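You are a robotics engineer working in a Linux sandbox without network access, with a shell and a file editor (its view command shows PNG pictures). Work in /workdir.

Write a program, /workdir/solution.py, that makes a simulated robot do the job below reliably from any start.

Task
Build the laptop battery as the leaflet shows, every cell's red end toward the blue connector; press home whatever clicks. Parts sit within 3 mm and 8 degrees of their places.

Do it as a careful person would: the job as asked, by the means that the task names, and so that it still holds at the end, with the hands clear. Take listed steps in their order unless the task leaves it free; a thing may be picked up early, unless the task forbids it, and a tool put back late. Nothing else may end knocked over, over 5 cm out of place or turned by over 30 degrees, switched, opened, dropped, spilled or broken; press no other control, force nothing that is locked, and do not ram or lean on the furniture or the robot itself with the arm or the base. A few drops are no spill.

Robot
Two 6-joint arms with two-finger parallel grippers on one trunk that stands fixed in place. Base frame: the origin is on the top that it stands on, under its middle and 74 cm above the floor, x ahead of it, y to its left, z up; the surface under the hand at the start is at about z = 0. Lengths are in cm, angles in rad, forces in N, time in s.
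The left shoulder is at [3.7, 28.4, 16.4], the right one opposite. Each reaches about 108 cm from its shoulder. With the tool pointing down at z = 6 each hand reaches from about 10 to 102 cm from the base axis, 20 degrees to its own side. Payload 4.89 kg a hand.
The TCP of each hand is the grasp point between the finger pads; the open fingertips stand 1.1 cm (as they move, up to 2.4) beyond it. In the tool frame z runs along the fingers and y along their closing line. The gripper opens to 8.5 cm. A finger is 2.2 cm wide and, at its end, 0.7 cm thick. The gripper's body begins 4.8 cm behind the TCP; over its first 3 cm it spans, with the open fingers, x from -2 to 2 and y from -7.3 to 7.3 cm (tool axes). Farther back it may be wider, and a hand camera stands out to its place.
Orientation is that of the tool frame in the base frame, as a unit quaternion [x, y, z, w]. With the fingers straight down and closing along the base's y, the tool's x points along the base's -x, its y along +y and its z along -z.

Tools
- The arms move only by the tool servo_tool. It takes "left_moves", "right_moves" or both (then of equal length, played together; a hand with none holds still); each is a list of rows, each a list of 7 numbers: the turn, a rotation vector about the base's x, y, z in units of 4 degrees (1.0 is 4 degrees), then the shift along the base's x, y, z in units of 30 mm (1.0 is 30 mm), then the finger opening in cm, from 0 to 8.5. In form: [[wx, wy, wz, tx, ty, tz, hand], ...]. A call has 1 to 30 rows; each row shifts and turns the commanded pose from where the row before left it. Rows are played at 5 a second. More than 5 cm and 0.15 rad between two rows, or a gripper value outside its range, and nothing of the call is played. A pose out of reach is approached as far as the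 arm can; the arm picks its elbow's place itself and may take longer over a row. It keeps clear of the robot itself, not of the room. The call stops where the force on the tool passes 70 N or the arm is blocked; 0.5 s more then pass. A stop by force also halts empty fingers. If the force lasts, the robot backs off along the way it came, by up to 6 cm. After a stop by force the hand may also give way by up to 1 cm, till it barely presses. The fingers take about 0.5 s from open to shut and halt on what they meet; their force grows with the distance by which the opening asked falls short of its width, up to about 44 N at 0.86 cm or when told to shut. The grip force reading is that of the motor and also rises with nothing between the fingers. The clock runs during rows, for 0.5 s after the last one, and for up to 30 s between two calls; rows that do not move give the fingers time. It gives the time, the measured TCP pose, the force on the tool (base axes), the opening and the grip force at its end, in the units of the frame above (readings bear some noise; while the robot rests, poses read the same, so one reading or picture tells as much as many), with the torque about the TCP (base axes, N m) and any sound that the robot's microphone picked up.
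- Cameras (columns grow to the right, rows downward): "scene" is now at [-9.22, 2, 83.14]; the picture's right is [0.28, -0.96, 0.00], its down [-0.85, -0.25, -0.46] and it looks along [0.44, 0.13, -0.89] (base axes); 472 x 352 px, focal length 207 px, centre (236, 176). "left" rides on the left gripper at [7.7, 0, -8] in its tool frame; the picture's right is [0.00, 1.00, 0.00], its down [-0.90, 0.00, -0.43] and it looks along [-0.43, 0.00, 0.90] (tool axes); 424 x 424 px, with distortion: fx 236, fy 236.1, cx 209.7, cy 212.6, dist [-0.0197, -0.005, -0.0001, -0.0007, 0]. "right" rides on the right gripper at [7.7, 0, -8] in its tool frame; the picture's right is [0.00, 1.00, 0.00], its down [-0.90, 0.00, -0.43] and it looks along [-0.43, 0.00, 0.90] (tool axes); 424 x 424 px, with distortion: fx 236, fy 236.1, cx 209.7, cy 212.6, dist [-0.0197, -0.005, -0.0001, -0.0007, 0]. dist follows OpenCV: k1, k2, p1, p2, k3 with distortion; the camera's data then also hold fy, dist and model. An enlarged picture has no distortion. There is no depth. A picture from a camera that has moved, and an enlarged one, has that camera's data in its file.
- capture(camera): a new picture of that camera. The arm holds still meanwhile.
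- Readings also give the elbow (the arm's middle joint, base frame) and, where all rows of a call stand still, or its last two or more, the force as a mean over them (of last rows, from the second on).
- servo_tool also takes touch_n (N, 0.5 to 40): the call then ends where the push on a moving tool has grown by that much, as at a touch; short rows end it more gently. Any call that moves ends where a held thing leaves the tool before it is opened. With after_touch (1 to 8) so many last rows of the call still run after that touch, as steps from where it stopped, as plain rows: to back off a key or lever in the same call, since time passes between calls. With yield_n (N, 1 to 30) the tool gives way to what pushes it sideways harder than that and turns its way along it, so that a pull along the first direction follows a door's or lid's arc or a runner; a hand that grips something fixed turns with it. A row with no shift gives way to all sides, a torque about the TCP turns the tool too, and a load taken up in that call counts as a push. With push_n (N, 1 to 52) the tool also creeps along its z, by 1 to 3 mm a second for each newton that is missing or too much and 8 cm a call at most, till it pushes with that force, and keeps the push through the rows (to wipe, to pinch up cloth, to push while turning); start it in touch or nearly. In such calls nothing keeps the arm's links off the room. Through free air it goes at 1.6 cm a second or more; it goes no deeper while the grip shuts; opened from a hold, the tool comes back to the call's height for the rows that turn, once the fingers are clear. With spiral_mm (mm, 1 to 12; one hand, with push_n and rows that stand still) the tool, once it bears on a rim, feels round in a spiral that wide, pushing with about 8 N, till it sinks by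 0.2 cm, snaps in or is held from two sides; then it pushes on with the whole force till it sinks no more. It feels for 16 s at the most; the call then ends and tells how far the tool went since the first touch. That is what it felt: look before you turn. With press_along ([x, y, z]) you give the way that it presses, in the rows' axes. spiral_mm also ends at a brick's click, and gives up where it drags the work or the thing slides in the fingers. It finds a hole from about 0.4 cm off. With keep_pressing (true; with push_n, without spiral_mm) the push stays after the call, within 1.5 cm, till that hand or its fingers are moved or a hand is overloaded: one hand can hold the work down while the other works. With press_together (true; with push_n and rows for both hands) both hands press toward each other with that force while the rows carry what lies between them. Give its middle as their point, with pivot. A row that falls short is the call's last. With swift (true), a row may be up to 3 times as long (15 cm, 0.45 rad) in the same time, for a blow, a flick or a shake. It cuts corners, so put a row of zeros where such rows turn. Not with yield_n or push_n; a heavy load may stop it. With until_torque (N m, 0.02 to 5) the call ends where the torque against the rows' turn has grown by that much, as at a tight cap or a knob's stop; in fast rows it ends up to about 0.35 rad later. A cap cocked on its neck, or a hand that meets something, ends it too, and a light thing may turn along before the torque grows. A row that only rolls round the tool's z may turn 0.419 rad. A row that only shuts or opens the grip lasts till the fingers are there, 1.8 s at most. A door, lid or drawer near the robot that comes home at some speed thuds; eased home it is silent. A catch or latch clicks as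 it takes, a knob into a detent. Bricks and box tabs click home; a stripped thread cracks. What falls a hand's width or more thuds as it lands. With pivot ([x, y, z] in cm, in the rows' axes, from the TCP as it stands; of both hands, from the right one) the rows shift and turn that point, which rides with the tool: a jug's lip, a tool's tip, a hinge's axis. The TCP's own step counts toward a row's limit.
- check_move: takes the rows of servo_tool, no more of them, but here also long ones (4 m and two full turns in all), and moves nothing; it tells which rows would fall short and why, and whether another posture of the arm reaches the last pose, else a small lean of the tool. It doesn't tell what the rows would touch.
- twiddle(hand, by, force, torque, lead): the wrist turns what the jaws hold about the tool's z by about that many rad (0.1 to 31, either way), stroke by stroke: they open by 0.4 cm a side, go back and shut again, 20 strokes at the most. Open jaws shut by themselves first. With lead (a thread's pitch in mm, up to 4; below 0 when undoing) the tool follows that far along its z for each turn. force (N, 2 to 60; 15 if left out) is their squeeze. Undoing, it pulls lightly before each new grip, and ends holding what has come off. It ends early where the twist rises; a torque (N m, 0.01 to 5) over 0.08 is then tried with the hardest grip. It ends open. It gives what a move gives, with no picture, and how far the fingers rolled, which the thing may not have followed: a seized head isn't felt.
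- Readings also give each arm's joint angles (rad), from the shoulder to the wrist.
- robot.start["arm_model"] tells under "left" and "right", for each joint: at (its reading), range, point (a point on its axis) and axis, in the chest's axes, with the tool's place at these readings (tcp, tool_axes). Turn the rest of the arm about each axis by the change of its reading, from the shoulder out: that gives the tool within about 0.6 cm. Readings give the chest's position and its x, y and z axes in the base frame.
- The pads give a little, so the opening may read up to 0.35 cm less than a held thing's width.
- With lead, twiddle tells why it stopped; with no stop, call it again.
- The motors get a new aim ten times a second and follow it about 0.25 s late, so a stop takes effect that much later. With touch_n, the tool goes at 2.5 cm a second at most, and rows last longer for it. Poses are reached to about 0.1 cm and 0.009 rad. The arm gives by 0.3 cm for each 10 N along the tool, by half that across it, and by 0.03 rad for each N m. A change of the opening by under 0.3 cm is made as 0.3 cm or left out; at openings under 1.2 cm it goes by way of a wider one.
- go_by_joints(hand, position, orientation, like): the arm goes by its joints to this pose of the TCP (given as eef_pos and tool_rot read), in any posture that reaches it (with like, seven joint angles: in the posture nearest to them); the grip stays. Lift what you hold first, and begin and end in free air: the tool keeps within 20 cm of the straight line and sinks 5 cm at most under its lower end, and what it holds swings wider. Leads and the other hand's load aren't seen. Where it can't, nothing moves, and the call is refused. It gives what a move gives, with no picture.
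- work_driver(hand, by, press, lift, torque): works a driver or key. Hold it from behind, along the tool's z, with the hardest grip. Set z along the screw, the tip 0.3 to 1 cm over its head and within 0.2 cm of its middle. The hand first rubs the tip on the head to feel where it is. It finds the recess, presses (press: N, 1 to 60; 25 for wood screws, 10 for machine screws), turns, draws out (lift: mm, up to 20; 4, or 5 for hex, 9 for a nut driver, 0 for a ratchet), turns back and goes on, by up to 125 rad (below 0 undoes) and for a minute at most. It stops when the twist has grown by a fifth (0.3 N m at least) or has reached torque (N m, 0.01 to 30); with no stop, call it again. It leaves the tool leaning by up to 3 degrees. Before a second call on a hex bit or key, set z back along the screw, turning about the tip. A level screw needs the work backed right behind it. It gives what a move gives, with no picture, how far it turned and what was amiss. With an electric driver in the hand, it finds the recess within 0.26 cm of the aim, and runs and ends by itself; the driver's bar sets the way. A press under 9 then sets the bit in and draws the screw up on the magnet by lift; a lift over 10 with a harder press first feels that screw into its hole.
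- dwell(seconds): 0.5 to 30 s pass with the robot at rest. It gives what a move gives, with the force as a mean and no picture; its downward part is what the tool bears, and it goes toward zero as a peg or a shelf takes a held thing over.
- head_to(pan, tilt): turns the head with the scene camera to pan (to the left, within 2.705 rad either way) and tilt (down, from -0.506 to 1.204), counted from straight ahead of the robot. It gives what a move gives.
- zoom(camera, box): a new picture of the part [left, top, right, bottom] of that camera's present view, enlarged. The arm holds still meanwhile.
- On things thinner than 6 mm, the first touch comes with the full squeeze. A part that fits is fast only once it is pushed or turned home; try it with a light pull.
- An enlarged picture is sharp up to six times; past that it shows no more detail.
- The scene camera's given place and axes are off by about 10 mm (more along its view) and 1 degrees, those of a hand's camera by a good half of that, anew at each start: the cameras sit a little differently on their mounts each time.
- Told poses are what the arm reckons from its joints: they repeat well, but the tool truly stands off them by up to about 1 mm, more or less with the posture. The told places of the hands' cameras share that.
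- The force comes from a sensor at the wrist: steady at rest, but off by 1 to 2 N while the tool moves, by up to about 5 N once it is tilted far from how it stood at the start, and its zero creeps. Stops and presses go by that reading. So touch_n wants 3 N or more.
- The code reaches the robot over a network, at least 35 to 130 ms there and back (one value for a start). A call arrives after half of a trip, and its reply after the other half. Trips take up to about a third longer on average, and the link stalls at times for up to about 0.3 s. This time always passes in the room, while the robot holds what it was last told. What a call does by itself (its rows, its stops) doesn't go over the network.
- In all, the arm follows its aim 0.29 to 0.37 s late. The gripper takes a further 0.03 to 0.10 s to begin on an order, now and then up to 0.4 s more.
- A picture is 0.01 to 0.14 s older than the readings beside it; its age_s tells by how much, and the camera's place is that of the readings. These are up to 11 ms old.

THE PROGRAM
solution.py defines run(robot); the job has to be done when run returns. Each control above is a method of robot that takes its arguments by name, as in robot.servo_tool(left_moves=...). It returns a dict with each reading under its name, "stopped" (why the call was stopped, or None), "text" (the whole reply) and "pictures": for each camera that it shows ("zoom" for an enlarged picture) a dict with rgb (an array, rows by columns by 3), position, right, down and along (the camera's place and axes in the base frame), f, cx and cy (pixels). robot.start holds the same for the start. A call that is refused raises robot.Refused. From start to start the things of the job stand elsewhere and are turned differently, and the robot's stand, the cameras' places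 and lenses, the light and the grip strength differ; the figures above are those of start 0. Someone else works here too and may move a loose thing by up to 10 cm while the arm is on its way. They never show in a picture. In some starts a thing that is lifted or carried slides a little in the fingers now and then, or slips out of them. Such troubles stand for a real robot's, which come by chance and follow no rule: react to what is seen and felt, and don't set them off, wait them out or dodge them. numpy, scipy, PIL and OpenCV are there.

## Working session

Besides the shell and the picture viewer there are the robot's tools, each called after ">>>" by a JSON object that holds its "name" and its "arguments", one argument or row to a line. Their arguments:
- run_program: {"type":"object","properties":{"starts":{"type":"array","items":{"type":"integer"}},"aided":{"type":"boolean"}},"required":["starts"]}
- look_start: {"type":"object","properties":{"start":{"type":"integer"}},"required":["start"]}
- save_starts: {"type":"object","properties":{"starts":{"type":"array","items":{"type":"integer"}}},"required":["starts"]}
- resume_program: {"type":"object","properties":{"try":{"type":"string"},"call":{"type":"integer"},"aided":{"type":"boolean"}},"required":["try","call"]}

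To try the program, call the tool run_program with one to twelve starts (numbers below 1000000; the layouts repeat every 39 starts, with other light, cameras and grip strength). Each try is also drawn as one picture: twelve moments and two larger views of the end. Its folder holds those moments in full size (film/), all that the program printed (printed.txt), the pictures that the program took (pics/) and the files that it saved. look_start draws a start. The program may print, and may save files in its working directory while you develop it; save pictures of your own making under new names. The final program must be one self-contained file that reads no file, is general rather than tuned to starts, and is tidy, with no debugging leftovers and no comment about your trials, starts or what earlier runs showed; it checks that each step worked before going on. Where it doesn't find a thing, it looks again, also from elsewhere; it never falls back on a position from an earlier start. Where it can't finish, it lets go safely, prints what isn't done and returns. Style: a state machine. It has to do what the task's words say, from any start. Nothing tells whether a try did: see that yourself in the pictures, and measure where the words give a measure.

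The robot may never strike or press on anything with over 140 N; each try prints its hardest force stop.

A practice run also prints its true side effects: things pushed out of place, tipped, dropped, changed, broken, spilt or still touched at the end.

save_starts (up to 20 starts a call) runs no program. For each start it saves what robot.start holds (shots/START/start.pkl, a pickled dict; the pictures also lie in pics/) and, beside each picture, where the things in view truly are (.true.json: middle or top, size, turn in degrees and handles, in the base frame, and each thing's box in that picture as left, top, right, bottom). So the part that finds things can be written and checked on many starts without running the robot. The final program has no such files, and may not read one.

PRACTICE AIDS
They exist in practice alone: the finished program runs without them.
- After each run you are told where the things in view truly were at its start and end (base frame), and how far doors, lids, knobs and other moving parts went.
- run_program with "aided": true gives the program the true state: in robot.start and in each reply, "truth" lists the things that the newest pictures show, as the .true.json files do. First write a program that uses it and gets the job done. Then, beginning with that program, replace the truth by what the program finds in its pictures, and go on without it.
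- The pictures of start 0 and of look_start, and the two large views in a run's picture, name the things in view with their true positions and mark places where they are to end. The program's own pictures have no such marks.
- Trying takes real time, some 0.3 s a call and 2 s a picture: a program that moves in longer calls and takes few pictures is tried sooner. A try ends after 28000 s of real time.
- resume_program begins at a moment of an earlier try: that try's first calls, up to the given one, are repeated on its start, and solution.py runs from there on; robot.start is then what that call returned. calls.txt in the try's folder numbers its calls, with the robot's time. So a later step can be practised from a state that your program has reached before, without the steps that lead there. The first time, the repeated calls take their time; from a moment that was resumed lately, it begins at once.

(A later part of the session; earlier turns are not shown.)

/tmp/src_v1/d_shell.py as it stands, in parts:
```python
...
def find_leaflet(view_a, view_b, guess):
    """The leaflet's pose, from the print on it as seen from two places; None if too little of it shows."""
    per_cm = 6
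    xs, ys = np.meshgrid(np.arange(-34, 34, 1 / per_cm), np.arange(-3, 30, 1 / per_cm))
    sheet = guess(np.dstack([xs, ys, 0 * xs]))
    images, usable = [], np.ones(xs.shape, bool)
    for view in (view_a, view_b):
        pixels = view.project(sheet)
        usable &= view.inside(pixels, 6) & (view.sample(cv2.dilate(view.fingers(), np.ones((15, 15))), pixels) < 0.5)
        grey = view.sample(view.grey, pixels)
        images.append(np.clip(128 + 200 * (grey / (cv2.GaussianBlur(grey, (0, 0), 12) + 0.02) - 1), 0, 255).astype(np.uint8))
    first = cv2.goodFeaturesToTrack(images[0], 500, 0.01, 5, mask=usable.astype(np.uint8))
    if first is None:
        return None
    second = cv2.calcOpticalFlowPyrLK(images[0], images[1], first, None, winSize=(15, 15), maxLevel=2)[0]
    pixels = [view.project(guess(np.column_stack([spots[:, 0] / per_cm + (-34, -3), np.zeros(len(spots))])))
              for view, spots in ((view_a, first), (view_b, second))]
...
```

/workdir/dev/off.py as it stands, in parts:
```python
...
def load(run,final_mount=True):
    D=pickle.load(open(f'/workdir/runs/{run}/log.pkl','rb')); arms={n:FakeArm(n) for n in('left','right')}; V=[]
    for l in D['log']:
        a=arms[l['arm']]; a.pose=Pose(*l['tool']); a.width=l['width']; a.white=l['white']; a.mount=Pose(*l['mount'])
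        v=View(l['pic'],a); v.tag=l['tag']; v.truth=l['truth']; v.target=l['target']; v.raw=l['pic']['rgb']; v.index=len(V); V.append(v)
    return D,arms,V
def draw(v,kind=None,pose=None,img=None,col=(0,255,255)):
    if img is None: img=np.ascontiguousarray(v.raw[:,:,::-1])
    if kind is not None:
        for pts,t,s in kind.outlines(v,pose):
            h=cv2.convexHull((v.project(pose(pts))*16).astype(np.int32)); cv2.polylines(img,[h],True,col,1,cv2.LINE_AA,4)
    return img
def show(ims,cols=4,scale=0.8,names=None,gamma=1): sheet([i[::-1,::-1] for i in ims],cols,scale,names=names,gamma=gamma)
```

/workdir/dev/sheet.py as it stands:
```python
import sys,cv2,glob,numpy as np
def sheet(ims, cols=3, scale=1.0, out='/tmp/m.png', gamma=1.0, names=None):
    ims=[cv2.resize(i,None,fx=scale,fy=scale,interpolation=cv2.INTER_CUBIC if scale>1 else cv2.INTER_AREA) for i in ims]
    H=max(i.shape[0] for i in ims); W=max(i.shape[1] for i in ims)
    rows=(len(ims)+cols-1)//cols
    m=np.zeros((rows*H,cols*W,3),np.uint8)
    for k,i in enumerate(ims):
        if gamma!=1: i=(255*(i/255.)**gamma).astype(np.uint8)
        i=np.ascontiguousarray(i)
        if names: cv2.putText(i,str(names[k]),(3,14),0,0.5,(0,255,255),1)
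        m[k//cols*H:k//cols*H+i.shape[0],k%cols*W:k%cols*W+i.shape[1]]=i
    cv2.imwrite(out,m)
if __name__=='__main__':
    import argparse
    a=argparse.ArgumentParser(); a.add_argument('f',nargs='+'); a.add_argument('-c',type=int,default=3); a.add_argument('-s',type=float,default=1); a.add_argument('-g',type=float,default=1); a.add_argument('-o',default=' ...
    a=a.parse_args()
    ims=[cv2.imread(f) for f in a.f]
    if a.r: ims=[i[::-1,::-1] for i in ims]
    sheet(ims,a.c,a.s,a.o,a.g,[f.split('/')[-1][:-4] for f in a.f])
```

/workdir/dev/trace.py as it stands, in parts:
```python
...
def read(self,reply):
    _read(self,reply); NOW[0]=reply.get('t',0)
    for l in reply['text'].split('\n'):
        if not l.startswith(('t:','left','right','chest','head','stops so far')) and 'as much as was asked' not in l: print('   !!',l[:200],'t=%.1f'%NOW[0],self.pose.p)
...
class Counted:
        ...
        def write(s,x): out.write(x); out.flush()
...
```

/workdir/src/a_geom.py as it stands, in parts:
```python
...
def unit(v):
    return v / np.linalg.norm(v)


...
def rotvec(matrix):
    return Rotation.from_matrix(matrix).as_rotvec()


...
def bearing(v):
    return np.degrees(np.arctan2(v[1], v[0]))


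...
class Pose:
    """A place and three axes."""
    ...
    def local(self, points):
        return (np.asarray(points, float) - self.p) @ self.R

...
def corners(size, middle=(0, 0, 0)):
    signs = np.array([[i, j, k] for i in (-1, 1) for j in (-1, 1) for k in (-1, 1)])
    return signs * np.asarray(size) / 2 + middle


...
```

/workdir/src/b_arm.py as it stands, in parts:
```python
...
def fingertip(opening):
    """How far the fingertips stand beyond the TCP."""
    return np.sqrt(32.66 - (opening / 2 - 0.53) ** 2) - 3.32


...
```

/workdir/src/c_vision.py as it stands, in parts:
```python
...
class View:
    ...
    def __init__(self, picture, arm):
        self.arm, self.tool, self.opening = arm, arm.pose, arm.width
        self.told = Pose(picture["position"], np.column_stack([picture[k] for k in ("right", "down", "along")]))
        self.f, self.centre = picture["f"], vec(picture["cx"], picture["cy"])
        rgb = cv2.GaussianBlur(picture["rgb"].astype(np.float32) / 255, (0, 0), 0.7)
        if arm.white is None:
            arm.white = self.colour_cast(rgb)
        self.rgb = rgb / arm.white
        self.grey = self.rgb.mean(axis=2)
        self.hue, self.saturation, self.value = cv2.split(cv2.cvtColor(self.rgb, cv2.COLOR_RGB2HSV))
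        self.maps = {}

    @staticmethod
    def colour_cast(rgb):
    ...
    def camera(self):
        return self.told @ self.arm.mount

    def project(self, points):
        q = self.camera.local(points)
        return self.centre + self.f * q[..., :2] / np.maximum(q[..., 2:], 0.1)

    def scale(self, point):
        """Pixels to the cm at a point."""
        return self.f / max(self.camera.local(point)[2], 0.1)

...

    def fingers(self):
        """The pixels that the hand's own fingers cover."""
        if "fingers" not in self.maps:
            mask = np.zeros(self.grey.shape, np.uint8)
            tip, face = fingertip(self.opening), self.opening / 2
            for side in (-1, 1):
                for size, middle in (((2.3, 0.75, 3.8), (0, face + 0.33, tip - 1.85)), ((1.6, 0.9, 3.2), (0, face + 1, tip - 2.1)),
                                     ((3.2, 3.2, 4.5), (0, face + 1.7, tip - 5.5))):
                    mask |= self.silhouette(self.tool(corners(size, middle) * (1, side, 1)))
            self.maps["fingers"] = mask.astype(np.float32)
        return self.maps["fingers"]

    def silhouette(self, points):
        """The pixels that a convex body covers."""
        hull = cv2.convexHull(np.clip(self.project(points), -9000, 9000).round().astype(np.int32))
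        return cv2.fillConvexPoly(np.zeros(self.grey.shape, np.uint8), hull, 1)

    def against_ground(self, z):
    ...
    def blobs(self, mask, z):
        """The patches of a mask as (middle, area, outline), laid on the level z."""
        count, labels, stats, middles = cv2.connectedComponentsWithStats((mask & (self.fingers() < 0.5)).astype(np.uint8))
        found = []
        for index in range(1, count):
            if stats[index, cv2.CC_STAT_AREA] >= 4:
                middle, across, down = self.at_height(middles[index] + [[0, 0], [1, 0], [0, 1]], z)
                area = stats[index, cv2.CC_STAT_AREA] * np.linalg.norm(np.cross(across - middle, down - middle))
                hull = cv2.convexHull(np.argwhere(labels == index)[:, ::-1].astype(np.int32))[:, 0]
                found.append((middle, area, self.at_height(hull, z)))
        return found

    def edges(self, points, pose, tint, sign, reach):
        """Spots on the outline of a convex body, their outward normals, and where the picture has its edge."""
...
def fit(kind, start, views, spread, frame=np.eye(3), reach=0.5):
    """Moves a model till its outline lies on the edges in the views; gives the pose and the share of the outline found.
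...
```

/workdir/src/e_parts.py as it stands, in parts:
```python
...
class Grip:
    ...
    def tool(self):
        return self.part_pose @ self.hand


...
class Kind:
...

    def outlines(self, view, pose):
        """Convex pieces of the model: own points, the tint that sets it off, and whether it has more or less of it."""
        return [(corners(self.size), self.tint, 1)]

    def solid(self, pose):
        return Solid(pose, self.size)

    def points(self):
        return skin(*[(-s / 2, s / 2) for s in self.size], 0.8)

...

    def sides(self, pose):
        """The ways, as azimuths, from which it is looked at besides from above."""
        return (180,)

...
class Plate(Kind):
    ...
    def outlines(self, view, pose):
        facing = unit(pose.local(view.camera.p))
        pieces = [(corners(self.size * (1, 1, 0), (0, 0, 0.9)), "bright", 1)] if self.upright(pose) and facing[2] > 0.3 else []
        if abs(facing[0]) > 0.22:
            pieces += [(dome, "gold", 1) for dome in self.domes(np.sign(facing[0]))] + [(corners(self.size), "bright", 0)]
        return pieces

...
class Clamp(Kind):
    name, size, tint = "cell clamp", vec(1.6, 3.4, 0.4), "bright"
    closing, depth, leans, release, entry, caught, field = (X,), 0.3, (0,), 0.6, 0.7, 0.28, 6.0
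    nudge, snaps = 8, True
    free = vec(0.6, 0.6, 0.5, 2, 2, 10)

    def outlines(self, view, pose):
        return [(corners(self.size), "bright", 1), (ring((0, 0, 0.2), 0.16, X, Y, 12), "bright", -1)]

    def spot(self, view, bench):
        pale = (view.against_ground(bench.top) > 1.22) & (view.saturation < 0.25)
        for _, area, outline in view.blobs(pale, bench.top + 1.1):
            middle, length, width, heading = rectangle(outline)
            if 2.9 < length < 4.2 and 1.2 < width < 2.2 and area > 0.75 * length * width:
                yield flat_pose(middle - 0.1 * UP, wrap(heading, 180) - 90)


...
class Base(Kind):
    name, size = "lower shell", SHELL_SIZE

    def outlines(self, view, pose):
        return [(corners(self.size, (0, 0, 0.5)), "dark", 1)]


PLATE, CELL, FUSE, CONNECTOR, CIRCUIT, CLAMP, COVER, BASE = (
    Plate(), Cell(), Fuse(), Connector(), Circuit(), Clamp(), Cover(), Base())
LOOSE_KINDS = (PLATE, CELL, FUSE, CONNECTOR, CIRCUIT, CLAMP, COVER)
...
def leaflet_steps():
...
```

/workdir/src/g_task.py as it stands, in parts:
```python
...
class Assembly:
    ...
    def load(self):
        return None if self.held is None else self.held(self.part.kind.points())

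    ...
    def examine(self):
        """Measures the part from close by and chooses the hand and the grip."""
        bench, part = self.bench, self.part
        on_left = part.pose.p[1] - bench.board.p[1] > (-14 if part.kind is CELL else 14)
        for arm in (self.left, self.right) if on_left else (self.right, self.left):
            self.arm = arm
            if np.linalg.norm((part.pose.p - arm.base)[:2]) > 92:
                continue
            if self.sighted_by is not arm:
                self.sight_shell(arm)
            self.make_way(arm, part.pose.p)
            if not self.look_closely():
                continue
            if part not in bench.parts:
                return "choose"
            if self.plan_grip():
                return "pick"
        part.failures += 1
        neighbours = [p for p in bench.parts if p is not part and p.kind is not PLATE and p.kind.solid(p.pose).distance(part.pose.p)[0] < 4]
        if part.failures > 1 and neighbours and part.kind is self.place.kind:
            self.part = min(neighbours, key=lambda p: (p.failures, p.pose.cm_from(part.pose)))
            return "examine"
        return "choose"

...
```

```bash
cd /workdir && grep -h -B1 'has moved' runs/018_*/trace.txt runs/017_*/trace.txt | grep '#' | cut -c1-150; grep -n -A12 'protection board \[' runs/018_start12/trace.txt | cut -c1-170 | head -30; python3 - <<'E'
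import json,glob
import numpy as np
P=[]
for s in range(20):
    T={}
    for f in glob.glob(f'/workdir/shots/{s}/pics/*.true.json'):
        d=json.load(open(f)); d=d if isinstance(d,list) else d.get('things',d)
        for t in d:
            T[(t['name'],tuple(t['centre']))]=t
    print(s,[(k[0][:4],k[1][0],k[1][1],k[1][2],t.get('yaw')) for k,t in T.items() if np.hypot(k[1][0]-6,abs(k[1][1])-42)<27 and any(n in k[0] for n in('green batt','fuse','connector'))])
E
```

```text
   #91 cell v[66] sup 0.00 [44.25 28.53  1.95] y96.6 t0.0 d[0. 0. 0.] w[0. 0. 0.] T[41.8, 34.0, 1.9] y97 t56
   #204 ion board v[156] sup 0.73 [26.82 10.78  1.85] y-89.7 t0.0 d[-0.06  0.31  0.  ] w[0.  0.  0.2] T[26.8, 10.5, 2.0] y-90 t0
   #207 ion board v[159] sup 0.82 [26.85 10.77  1.85] y-89.8 t0.0 d[-0.04  0.26  0.  ] w[0.  0.  0.1] T[26.8, 10.5, 2.0] y-90 t0
   #210 ion board v[162] sup 0.78 [26.85 10.76  1.84] y-89.7 t0.0 d[-0.01  0.28  0.  ] w[0.  0.  0.1] T[26.8, 10.5, 2.0] y-90 t0
   #213 ion board v[165] sup 0.81 [26.84 10.77  1.84] y-89.8 t0.0 d[-0.02  0.3   0.  ] w[0. 0. 0.] T[26.8, 10.5, 2.0] y-90 t0
   #216 ion board v[168] sup 0.84 [26.85 10.77  1.85] y-89.8 t0.0 d[-0.06  0.31  0.  ] w[0.  0.  0.2] T[26.8, 10.5, 2.0] y-90 t0
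   #219 ion board v[171] sup 0.74 [26.81 10.77  1.85] y-89.7 t0.0 d[-0.05  0.28  0.  ] w[0.  0.  0.2] T[26.8, 10.5, 2.0] y-90 t0
   #222 ion board v[174] sup 0.75 [26.83 10.77  1.84] y-89.7 t0.0 d[-0.04  0.3   0.  ] w[0.  0.  0.1] T[26.8, 10.5, 2.0] y-90 t0
   #127 cell v[109] sup 0.00 [42.91 32.1   1.92] y-1.2 t0.1 d[0. 0. 0.] w[0. 0. 0.] T[35.9, 27.6, 1.9] y-93 t82
264:[examine] t=826 call=665 protection board [-0.89  2.31]
265-   recognise ion board v[154, 155] #203 sup 0.67 [26.88 10.47  1.85] y-89.9 t0.0 R2[-0.  0.  1.] T[26.8, 10.5, 2.0] y-90 t0
266-   plan right fit cost 0.3 open 1.30 roll 35 z[ 0.  0. -1.]
267-[pick] t=829 call=672 
268-   #204 ion board v[156] sup 0.73 [26.82 10.78  1.85] y-89.7 t0.0 d[-0.06  0.31  0.  ] w[0.  0.  0.2] T[26.8, 10.5, 2.0] y-90 t0
269-The protection board has moved.
270:[examine] t=835 call=676 protection board [-0.89  2.31]
271-   recognise ion board v[157, 158] #206 sup 0.72 [26.89 10.5   1.84] y-89.9 t0.0 R2[-0.  0.  1.] T[26.8, 10.5, 2.0] y-90 t0
272-   plan right fit cost 0.3 open 1.30 roll 35 z[ 0.  0. -1.]
273-[pick] t=840 call=683 
274-   #207 ion board v[159] sup 0.82 [26.85 10.77  1.85] y-89.8 t0.0 d[-0.04  0.26  0.  ] w[0.  0.  0.1] T[26.8, 10.5, 2.0] y-90 t0
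275-The protection board has moved.
276:[examine] t=844 call=685 protection board [-0.89  2.31]
277-   recognise ion board v[160, 161] #209 sup 0.72 [26.86 10.47  1.84] y-89.8 t0.0 R2[-0.  0.  1.] T[26.8, 10.5, 2.0] y-90 t0
278-   plan right fit cost 0.3 open 1.30 roll 35 z[ 0.  0. -1.]
279-[pick] t=849 call=692 
280-   #210 ion board v[162] sup 0.78 [26.85 10.76  1.84] y-89.7 t0.0 d[-0.01  0.28  0.  ] w[0.  0.  0.1] T[26.8, 10.5, 2.0] y-90 t0
281-The protection board has moved.
282:[examine] t=853 call=694 protection board [-0.89  2.31]
283-   recognise ion board v[163, 164] #212 sup 0.73 [26.86 10.47  1.84] y-89.8 t0.0 R2[-0.  0.  1.] T[26.8, 10.5, 2.0] y-90 t0
284-   plan right fit cost 0.3 open 1.30 roll 35 z[ 0.  0. -1.]
285-[pick] t=858 call=701 
286-   #213 ion board v[165] sup 0.81 [26.84 10.77  1.84] y-89.8 t0.0 d[-0.02  0.3   0.  ] w[0. 0. 0.] T[26.8, 10.5, 2.0] y-90 t0
287-The protection board has moved.
288:[examine] t=862 call=703 protection board [-0.89  2.31]
289-   recognise ion board v[166, 167] #215 sup 0.70 [26.91 10.46  1.85] y-89.9 t0.0 R2[-0.  0.  1.] T[26.8, 10.5, 2.0] y-90 t0
290-   plan right fit cost 0.3 open 1.30 roll 35 z[ 0.  0. -1.]
291-[pick] t=867 call=710 
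292-   #216 ion board v[168] sup 0.84 [26.85 10.77  1.85] y-89.8 t0.0 d[-0.06  0.31  0.  ] w[0.  0.  0.2] T[26.8, 10.5, 2.0] y-90 t0
293-The protection board has moved.
0 [('gree', 22.8, 23.7, 1.9, 90.0), ('gree', 22.6, 34.4, 2.1, -61.0)]
1 []
2 []
3 [('gree', 24.7, 41.1, 1.9, 22.0)]
4 []
5 [('gree', 32.5, 42.9, 1.9, -159.0)]
6 []
7 [('gree', 22.4, 26.3, 1.9, -139.0), ('gree', 25.5, 36.2, 1.9, 92.0)]
8 []
9 []
10 []
11 [('gree', 28.1, 27.4, 1.9, 95.0)]
12 []
13 [('gree', 17.7, 28.7, 1.9, -30.0), ('gree', 28.4, 41.0, 2.1, 144.0)]
14 []
15 []
16 []
17 [('gree', 18.9, 31.7, 1.9, -90.0), ('gree', 24.6, 35.6, 1.9, 71.0)]
18 []
19 [('gree', 20.9, 30.8, 1.9, 92.0), ('gree', 26.4, 39.2, 1.9, -5.0)]
```

```bash
cd /workdir && cat > /tmp/a.py <<'E'
exec(open('/workdir/dev/off.py').read())
D,arms,V=load('018_start12')
F=D['fits']
ims=[]
for i in (203,204):
    f=F[i]
    for vi in f['views']:
        ims.append(draw(V[vi],CIRCUIT,Pose(*f['pose'])))
        ims.append(draw(V[vi]))
show(ims,3,1.0)
E
python3 /tmp/a.py
```

```text
(no output)
```

View /tmp/m.png

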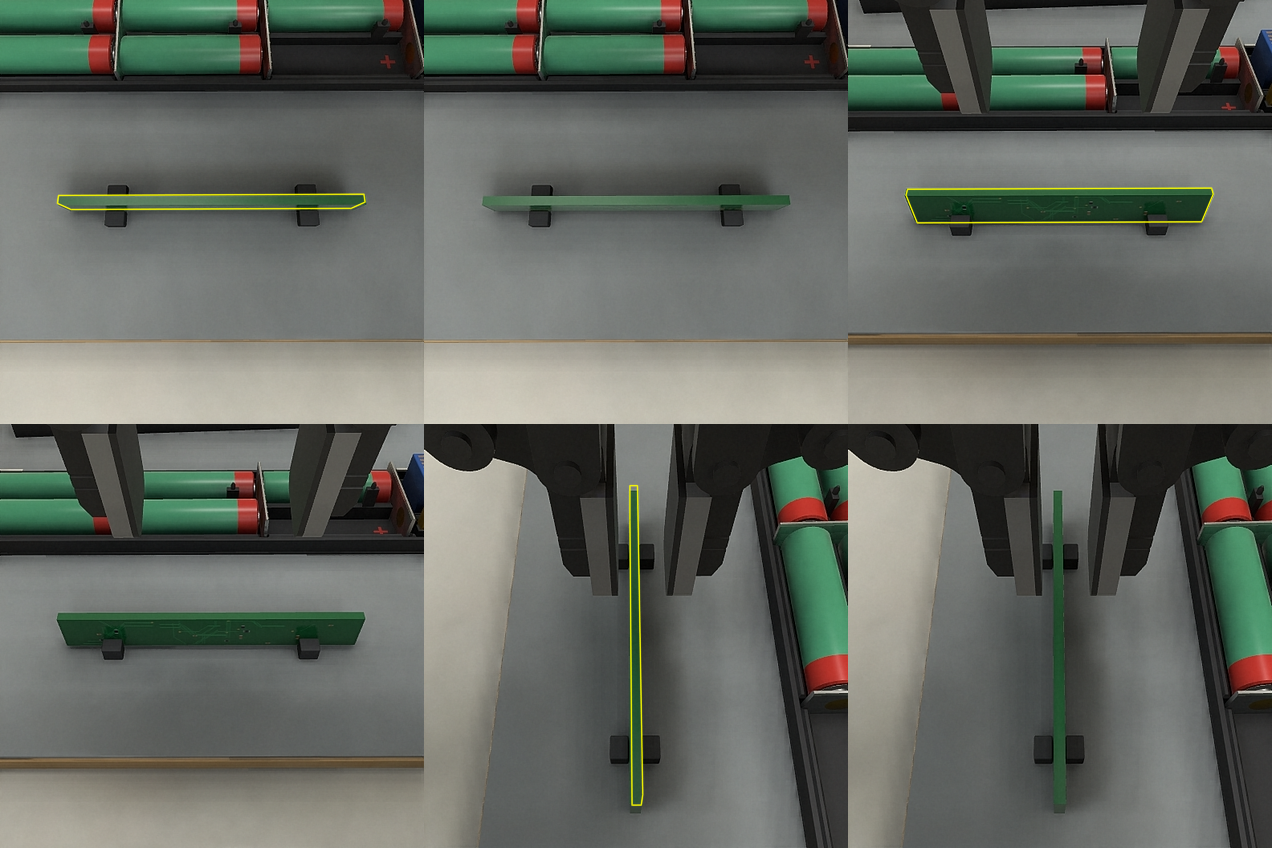

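```bash
cd /workdir && cat > /tmp/a.py <<'E'
exec(open('/workdir/dev/off.py').read())
def fit2(kind, start, views, spread, frame=np.eye(3), reach=0.5, swell=1.0):
    spread = np.concatenate([spread[:3], np.radians(spread[3:]), [swell]])
    delta, support = np.zeros(7), 0.0
    def moved(d):
        return Pose(start.p + frame @ d[:3], Rotation.from_rotvec(frame @ d[3:6]).as_matrix() @ start.R)
    for span in (reach, reach, reach / 2, max(reach / 4, 0.08), 0.07):
        pose = moved(delta)
        matches = [(view, *view.edges(points, pose, tint, sign, span))
                   for view in views for points, tint, sign in kind.outlines(view, pose)]
        matches = [m for m in matches if len(m[1])]
        if not matches:
            return start, 0.0,0
        found = np.concatenate([m[4] for m in matches])
        grain = np.concatenate([np.full(len(m[1]), np.hypot(0.012, 0.5 / m[0].scale(pose.p))) for m in matches])
        def misses(d):
            at = moved(d)
            return np.concatenate([(((view.project(at(spots)) - edge) * normals).sum(axis=1)+d[6]) / view.scale(pose.p)
                                   for view, spots, normals, edge, _ in matches])
        for _ in range(4):
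            miss = misses(delta)
            slopes = np.column_stack([(misses(delta + 1e-4 * e) - miss) / 1e-4 for e in np.eye(7)])
            weight = found / (1 + (miss / np.maximum(span / 3, grain)) ** 2) / (8 * grain ** 2)
            normal = slopes.T @ (slopes * weight[:, None]) + np.diag(spread ** -2.0)
            delta = delta - np.linalg.solve(normal, slopes.T @ (weight * miss) + delta / spread ** 2)
        support = np.sum(found * np.exp(-(misses(delta) / (0.03 + 2 * grain)) ** 2)) / max(len(found), 12)
    return moved(delta), support, delta[6]
K={k.name:k for k in LOOSE_KINDS+(BASE,)}
from collections import defaultdict
R=defaultdict(list)
for run in ('018_start0','018_start12','018_start17','018_start5'):
    D,arms,V=load(run)
    for f in D['fits']:
        if f['state'] in('pick','insert') and f['kind']!='lower shell' and f['support']>0.62*(f['kind']=='cell clamp') and f['support']>0.3 and f['reach']<0.5:
            vs=[V[i] for i in f['views']]; st=Pose(*f['start']); row=[]
            for sw in (1e-3,1.5):
                p,s,w=fit2(K[f['kind']],st,vs,f['spread'],f['frame'],f['reach'],sw)
                T=vs[0].tool.R
                row+=[*((p.p-st.p)@T),np.degrees(rotvec(p.R@st.R.T))@T[:,1],s]
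            R[f['state'],f['kind']].append(row+[w])
for k in sorted(R):
    a=np.array(R[k]); print(k,len(a)); print('   mean',a.mean(0)); print('   std ',a.std(0))
E
python3 /tmp/a.py
```

```text
('insert', 'cell') 21
   mean [ 0.01  0.   -0.02  0.94  0.67 -0.01  0.   -0.01  0.52  0.68  0.41]
   std  [0.08 0.02 0.02 1.45 0.07 0.07 0.02 0.03 1.52 0.07 0.6 ]
('insert', 'cell clamp') 13
   mean [-0.02 -0.01 -0.01 -0.71  0.76 -0.03 -0.01 -0.   -0.26  0.77  0.36]
   std  [0.04 0.03 0.05 5.09 0.05 0.06 0.03 0.03 4.36 0.05 0.62]
('insert', 'connector') 4
   mean [ 0.02 -0.    0.01  1.16  0.94  0.02 -0.    0.01  1.55  0.94 -0.19]
   std  [0.02 0.02 0.01 0.37 0.03 0.02 0.01 0.01 0.44 0.03 0.12]
('insert', 'contact plate') 16
   mean [ 0.03 -0.01 -0.01  0.25  0.75  0.01 -0.02  0.01 -2.45  0.83  1.75]
   std  [0.03 0.01 0.01 1.02 0.04 0.03 0.02 0.02 0.52 0.05 0.23]
('insert', 'protection board') 3
   mean [ 0.07 -0.03 -0.01  0.62  0.84  0.04 -0.02  0.    1.03  0.93  1.04]
   std  [0.11 0.01 0.   0.21 0.09 0.11 0.02 0.01 0.7  0.03 0.52]
('insert', 'thermal fuse') 4
   mean [ 0.06 -0.    0.01  0.29  0.63  0.06 -0.    0.01  0.15  0.63  0.19]
   std  [0.03 0.   0.01 0.21 0.17 0.03 0.   0.01 0.1  0.17 0.18]
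('insert', 'upper shell') 3
   mean [-0.04 -0.05  0.1   0.05  0.92 -0.03 -0.05  0.06  0.03  0.92 -0.28]
   std  [0.03 0.04 0.03 0.24 0.01 0.03 0.04 0.01 0.2  0.01 0.14]
('pick', 'cell') 23
   mean [-0.01  0.    0.    0.02  0.76 -0.01  0.01  0.    0.02  0.77 -0.13]
   std  [0.04 0.02 0.   0.02 0.04 0.05 0.02 0.   0.02 0.03 0.36]
('pick', 'cell clamp') 16
   mean [-0.01  0.    0.    0.03  0.9  -0.01  0.    0.    0.02  0.92 -0.46]
   std  [0.02 0.02 0.   0.01 0.07 0.02 0.02 0.   0.01 0.07 0.12]
('pick', 'connector') 10
   mean [-0.01  0.01 -0.01  0.01  0.96 -0.01  0.01 -0.01  0.01  0.96  0.08]
   std  [0.03 0.03 0.02 0.02 0.02 0.03 0.03 0.01 0.02 0.02 0.19]
('pick', 'contact plate') 16
   mean [-0.03  0.01  0.    0.04  0.89 -0.03  0.01  0.    0.05  0.89 -0.26]
   std  [0.03 0.03 0.   0.01 0.03 0.03 0.03 0.   0.01 0.02 0.1 ]
('pick', 'protection board') 10
   mean [-0.24  0.04 -0.    0.    0.8  -0.24  0.05 -0.    0.    0.9   0.75]
   std  [0.11 0.02 0.   0.   0.06 0.13 0.02 0.   0.   0.02 0.27]
('pick', 'thermal fuse') 11
   mean [-0.02 -0.02 -0.01 -0.    0.98 -0.02 -0.02 -0.01 -0.    0.99 -0.27]
   std  [0.03 0.03 0.02 0.   0.02 0.03 0.03 0.02 0.   0.01 0.33]
('pick', 'upper shell') 4
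   mean [-0.12 -0.01  0.    0.03  0.72 -0.1  -0.02 -0.    0.03  0.75 -0.35]
   std  [0.1  0.04 0.   0.01 0.18 0.09 0.02 0.   0.02 0.17 0.22]
```

```bash
cd /workdir && cat > /tmp/a.py <<'E'
exec(open('/workdir/dev/off.py').read())
D,arms,V=load('018_start12')
f=D['fits'][204]; v=V[f['views'][0]]; st=Pose(*f['start'])
pts,t,s=CIRCUIT.outlines(v,st)[0]
spots,normals,edge,found=v.edges(pts,st,t,s,0.35)
px=v.project(st(spots)); sh=((edge-px)*normals).sum(1)
for a,n,d,fo in zip(spots,normals,sh,found):
    if abs(n[1])>0.5 or np.random.rand()<0.15: print(a,n,'%.1f'%d,fo)
img=draw(v,CIRCUIT,st); t=(v.tint('green')*255).astype(np.uint8)
show([img,np.dstack([t]*3)],2,1.5)
E
python3 /tmp/a.py
```

```text
[ 5.27 -0.15 -0.95] [ 1.   -0.01] 3.9 True
[ 4.29 -0.15 -0.95] [ 1.   -0.01] 4.7 True
[ 1.35 -0.15 -0.95] [ 1.   -0.01] 3.8 True
[ 1.1  -0.15 -0.95] [ 1.   -0.01] 3.6 True
[-0.12 -0.15 -0.95] [ 1.   -0.01] 3.5 True
[-1.1  -0.15 -0.95] [ 1.   -0.01] 3.3 True
[-2.08 -0.15 -0.95] [ 1.   -0.01] 3.1 True
[-2.82 -0.15 -0.95] [ 1.   -0.01] 3.1 True
[-3.06 -0.15 -0.95] [ 1.   -0.01] 3.0 True
[-4.04 -0.15 -0.95] [ 1.   -0.01] 3.0 True
[-6.   -0.1   0.95] [0. 1.] 0.7 True
[-6.   -0.05  0.95] [0. 1.] 0.7 True
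[-6.    0.    0.95] [0. 1.] 0.7 True
[-6.    0.05  0.95] [0. 1.] 0.4 True
[-6.    0.1   0.95] [0. 1.] -0.1 False
[-5.55  0.15  0.95] [-1.    0.02] -1.8 True
[-5.09  0.15  0.95] [-1.    0.02] -1.6 True
[-4.19  0.15  0.95] [-1.    0.02] -1.6 True
[-3.96  0.15  0.95] [-1.    0.02] -1.7 True
[-3.51  0.15  0.95] [-1.    0.02] -1.4 True
[-3.28  0.15  0.95] [-1.    0.02] -0.4 True
[-3.06  0.15  0.95] [-1.    0.02] -0.5 True
[4.87 0.15 0.95] [-1.    0.02] -2.2 True
[ 6.    0.15 -0.63] [-0.99 -0.17] -8.2 False
[ 6.    0.1  -0.95] [-0. -1.] -9.2 False
[ 6.    0.05 -0.95] [-0. -1.] -9.1 True
[ 6.    0.   -0.95] [-0. -1.] -9.2 True
[ 6.   -0.05 -0.95] [-0. -1.] -9.2 True
[ 6.   -0.1  -0.95] [-0. -1.] -9.2 True
```

View /tmp/m.png

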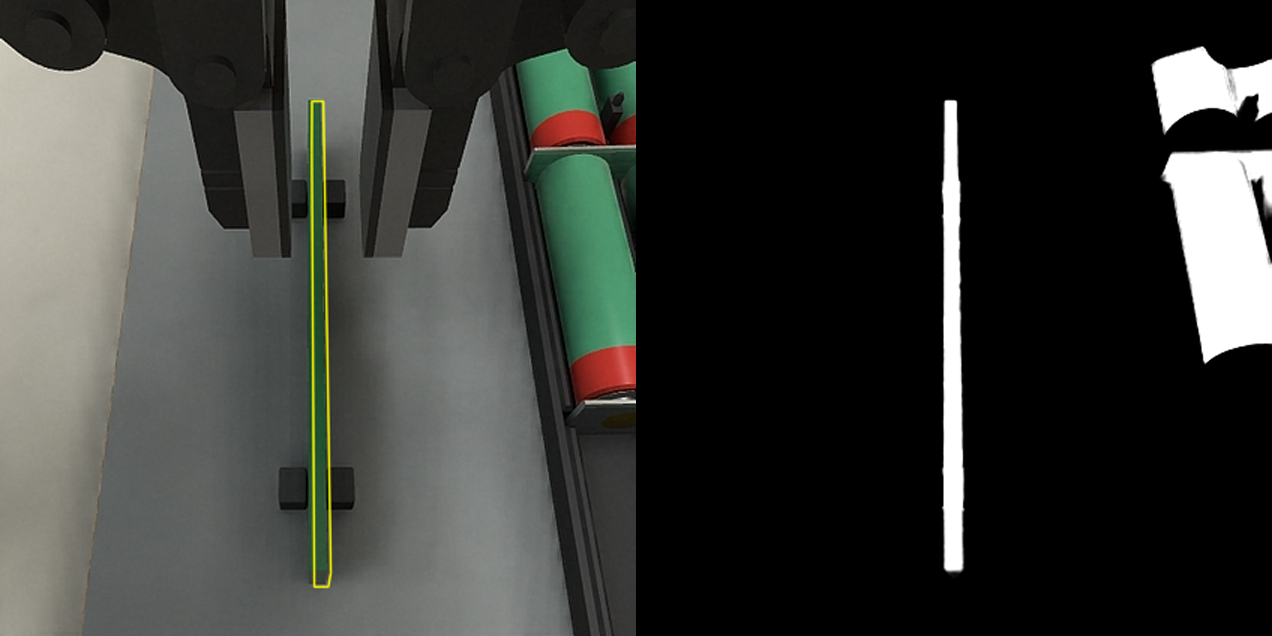

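```bash
cd /workdir && python3 - <<'E'
import re
p='src/e_parts.py'; s=open(p).read()
s=s.replace('''    def sides(self, pose):
        return (bearing(-pose.R[:, 1] * np.sign(pose.R[0, 1])),)
''','''    def outlines(self, view, pose):
        points, facing = corners(self.size), unit(pose.local(view.camera.p))
        if abs(facing[1]) < 0.2:
            points[points[:, 2] * facing[2] < 0, 0] *= 0.85
        return [(points, self.tint, 1)]

    def sides(self, pose):
        return (bearing(-pose.R[:, 1] * np.sign(pose.R[0, 1])),)
''')
open(p,'w').write(s)
p='src/c_vision.py'; s=open(p).read()
s=s.replace('''    def fingers(self):
        """The pixels that the hand's own fingers cover."""
        if "fingers" not in self.maps:
            mask = np.zeros(self.grey.shape, np.uint8)
            tip, face = fingertip(self.opening), self.opening / 2
            for side in (-1, 1):
                for size, middle in (((2.3, 0.75, 3.8), (0, face + 0.33, tip - 1.85)), ((1.6, 0.9, 3.2), (0, face + 1, tip - 2.1)),
                                     ((3.2, 3.2, 4.5), (0, face + 1.7, tip - 5.5))):
                    mask |= self.silhouette(self.tool(corners(size, middle) * (1, side, 1)))
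            self.maps["fingers"] = mask.astype(np.float32)
        return self.maps["fingers"]

    def silhouette(self, points):
        """The pixels that a convex body covers."""
        hull = cv2.convexHull(np.clip(self.project(points), -9000, 9000).round().astype(np.int32))
        return cv2.fillConvexPoly(np.zeros(self.grey.shape, np.uint8), hull, 1)
''','''    def hide(self, points):
        """Marks the pixels that a convex body covers as telling nothing of what is behind it."""
        if self.camera.local(points)[:, 2].min() > 0.5:
            cv2.fillConvexPoly(self.blind, cv2.convexHull(self.project(points).round().astype(np.int32)), 1)

    def hide_fingers(self, tool, opening):
        tip, face = fingertip(opening), opening / 2
        for side in (-1, 1):
            for size, middle in (((2.3, 0.75, 3.8), (0, face + 0.33, tip - 1.85)), ((1.6, 0.9, 3.2), (0, face + 1, tip - 2.1)),
                                 ((3.2, 3.2, 4.5), (0, face + 1.7, tip - 5.5))):
                self.hide(tool(corners(size, middle) * (1, side, 1)))
''')
s=s.replace('''        self.maps = {}

''','''        self.maps, self.blind = {}, np.zeros(self.grey.shape, np.float32)
        self.hide_fingers(arm.pose, arm.width)

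''')
s=s.replace('self.arm, self.tool, self.opening = arm, arm.pose, arm.width','self.arm = arm')
s=s.replace('self.fingers()','self.blind')
open(p,'w').write(s)
p='src/d_shell.py'; s=open(p).read(); s=s.replace('view.fingers()','view.blind'); open(p,'w').write(s)
p='dev/off.py'; s=open(p).read(); s=s.replace("v.tag=l['tag']","v.tool=a.pose; v.tag=l['tag']"); open(p,'w').write(s)
E
cat > /tmp/a.py <<'E'
exec(open('/workdir/dev/off.py').read())
ims=[]
for run in ('018_start17','018_start5'):
    D,arms,V=load(run)
    L=[f for f in D['fits'] if f['kind']=='lower shell']
    for f in L[8:24:2]:
        vs=[V[i] for i in f['views']]; st=Pose(*f['start'])
        T=[t for t in vs[0].truth if 'lower batt' in t['name']][0]['centre']
        for v in vs:
            for pl in leaflet_steps()[:-1]: v.hide((st@pl.seat)(corners(pl.kind.size+0.25)))
        p,s=fit(BASE,st,vs,f['spread'],f['frame'],f['reach'])
        print(vs[0].arm.name,Pose(*f['pose']).p,'%.2f'%f['support'],p.p,'%.2f y%.2f'%(s,bearing(p.R[:,0])),T)
    for v in [V[i] for i in L[16]['views']]:
        im=draw(v,BASE,Pose(*L[16]['pose'])); ims.append(im)
    for f in D['fits']:
        if f['kind']=='protection board' and f['state'] in('pick','insert'):
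            st=Pose(*f['start']); p,s=fit(CIRCUIT,st,[V[i] for i in f['views']],f['spread'],f['frame'],f['reach']); print('PCB',f['state'],st.local(p.p),'%.2f'%s)
show(ims,2,1.3)
E
python3 /tmp/a.py
```

```text
left [29.81  5.5   1.04] 0.75 [29.81  5.51  1.04] 0.73 y-89.92 [29.8, 5.5, 2.2]
left [29.79  5.5   1.04] 0.72 [29.79  5.5   1.04] 0.72 y-89.99 [29.8, 5.5, 2.2]
left [29.87  5.52  1.04] 0.79 [29.87  5.52  1.04] 0.73 y-89.98 [29.9, 5.5, 2.2]
right [29.96  5.41  0.96] 0.76 [29.96  5.42  0.96] 0.74 y-90.09 [29.9, 5.5, 2.2]
right [29.95  5.35  0.96] 0.72 [29.95  5.33  0.96] 0.68 y-90.17 [29.9, 5.6, 2.2]
right [29.95  5.47  0.96] 0.52 [29.95  5.47  0.96] 0.68 y-90.14 [29.9, 5.6, 2.2]
right [29.99  5.43  0.96] 0.55 [29.99  5.43  0.96] 0.70 y-90.08 [29.9, 5.5, 2.2]
right [29.98  5.44  0.96] 0.55 [29.98  5.44  0.96] 0.72 y-90.07 [29.9, 5.5, 2.2]
PCB pick [ 0.01 -0.04 -0.  ] 0.79
PCB insert [-0.    0.02  0.01] 0.66
PCB insert [0.52 0.04 0.73] 0.83
left [34.78 10.52  1.06] 0.52 [34.78 10.51  1.06] 0.41 y-90.07 [34.8, 10.5, 2.2]
right [35.07 10.45  0.98] 0.76 [35.07 10.46  0.98] 0.77 y-90.07 [34.9, 10.5, 2.2]
left [34.85 10.5   1.06] 0.68 [34.85 10.51  1.06] 0.70 y-90.08 [34.9, 10.5, 2.2]
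left [34.88 10.51  1.06] 0.70 [34.88 10.52  1.06] 0.73 y-90.10 [34.9, 10.5, 2.2]
left [34.87 10.49  1.06] 0.62 [34.87 10.5   1.06] 0.67 y-90.16 [34.9, 10.5, 2.2]
left [34.87 10.51  1.06] 0.67 [34.87 10.52  1.06] 0.68 y-90.13 [34.9, 10.5, 2.2]
left [34.87 10.5   1.06] 0.66 [34.87 10.51  1.06] 0.71 y-90.08 [34.9, 10.5, 2.2]
left [34.87 10.5   1.06] 0.63 [34.87 10.5   1.06] 0.67 y-90.14 [34.9, 10.5, 2.2]
PCB pick [-0.   -0.03  0.  ] 0.90
PCB insert [0.01 0.04 0.01] 0.72
PCB insert [0.63 0.   0.64] 0.80
```

View /tmp/m.png

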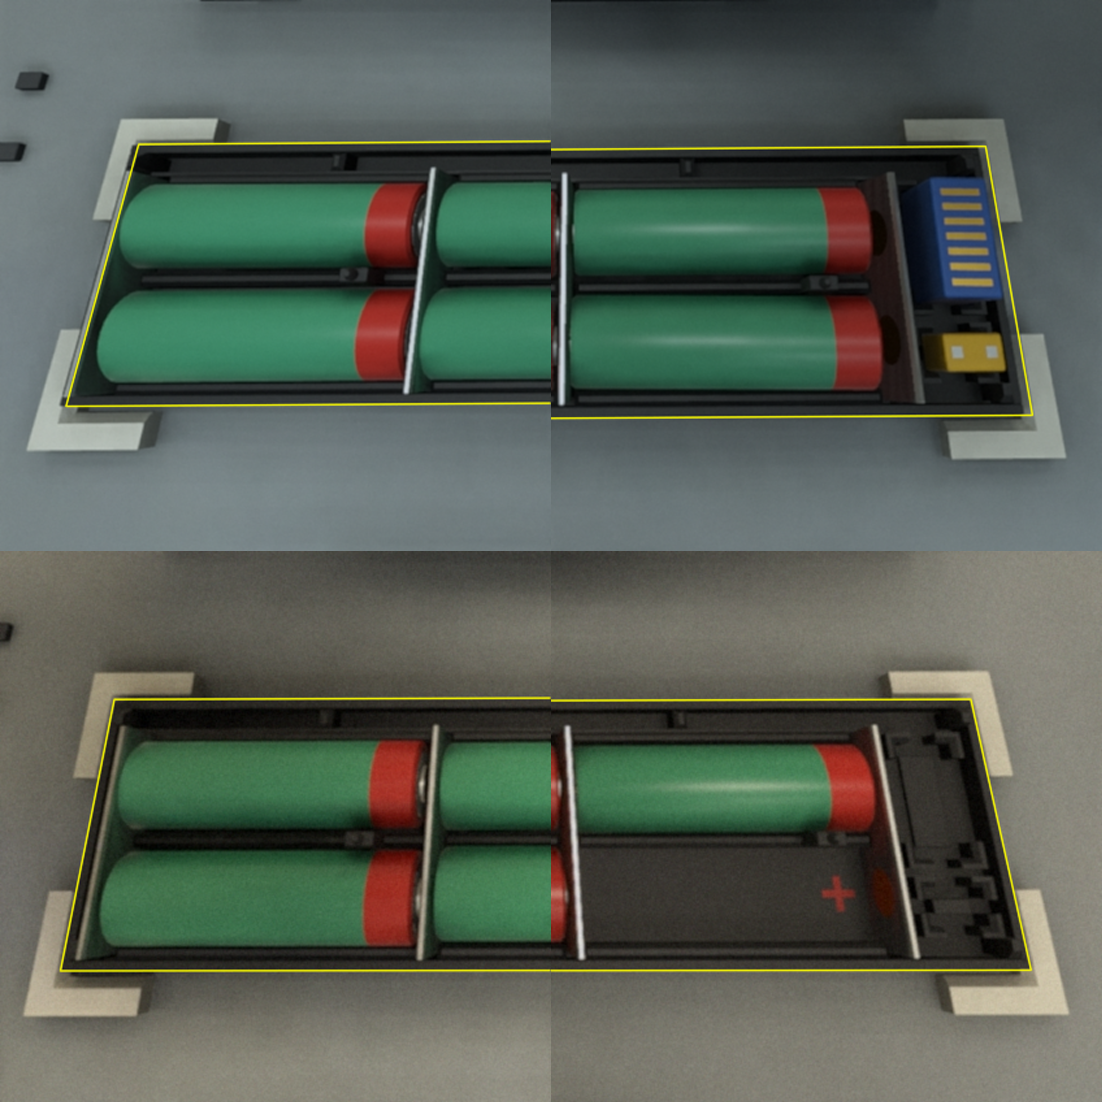

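```bash
cd /workdir && cat > /tmp/a.py <<'E'
exec(open('/workdir/dev/off.py').read())
ims=[];N=[]
D,arms,V=load('018_start17')
for i in (192,193,194,195,196,218,219,187): ims.append(draw(V[i])); N.append('17:%d'%i)
D,arms,V=load('018_start0')
print([ (v.index,v.tag) for v in V[149:]])
for i in (151,152,153,154,186,187,190,191): ims.append(draw(V[i])); N.append('0:%d'%i)
show(ims,4,0.75,names=N)
E
python3 /tmp/a.py | cut -c1-900
```

```text
[(149, 'pick'), (150, 'search'), (151, 'search'), (152, 'search'), (153, 'search'), (154, 'examine'), (155, 'examine'), (156, 'examine'), (157, 'examine'), (158, 'pick'), (159, 'examine'), (160, 'examine'), (161, 'examine'), (162, 'examine'), (163, 'pick'), (164, 'insert'), (165, 'insert'), (166, 'insert'), (167, 'insert'), (168, 'insert'), (169, 'insert'), (170, 'insert'), (171, 'search'), (172, 'search'), (173, 'search'), (174, 'search'), (175, 'search'), (176, 'search'), (177, 'search'), (178, 'search'), (179, 'search'), (180, 'search'), (181, 'search'), (182, 'search'), (183, 'search'), (184, 'examine'), (185, 'examine'), (186, 'examine'), (187, 'examine'), (188, 'pick'), (189, 'search'), (190, 'examine'), (191, 'examine'), (192, 'examine'), (193, 'examine'), (194, 'pick'), (195, 'examine'), (196, 'examine'), (197, 'pick'), (198, 'insert'), (199, 'insert'), (200, 'check'), (201, 'che
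```

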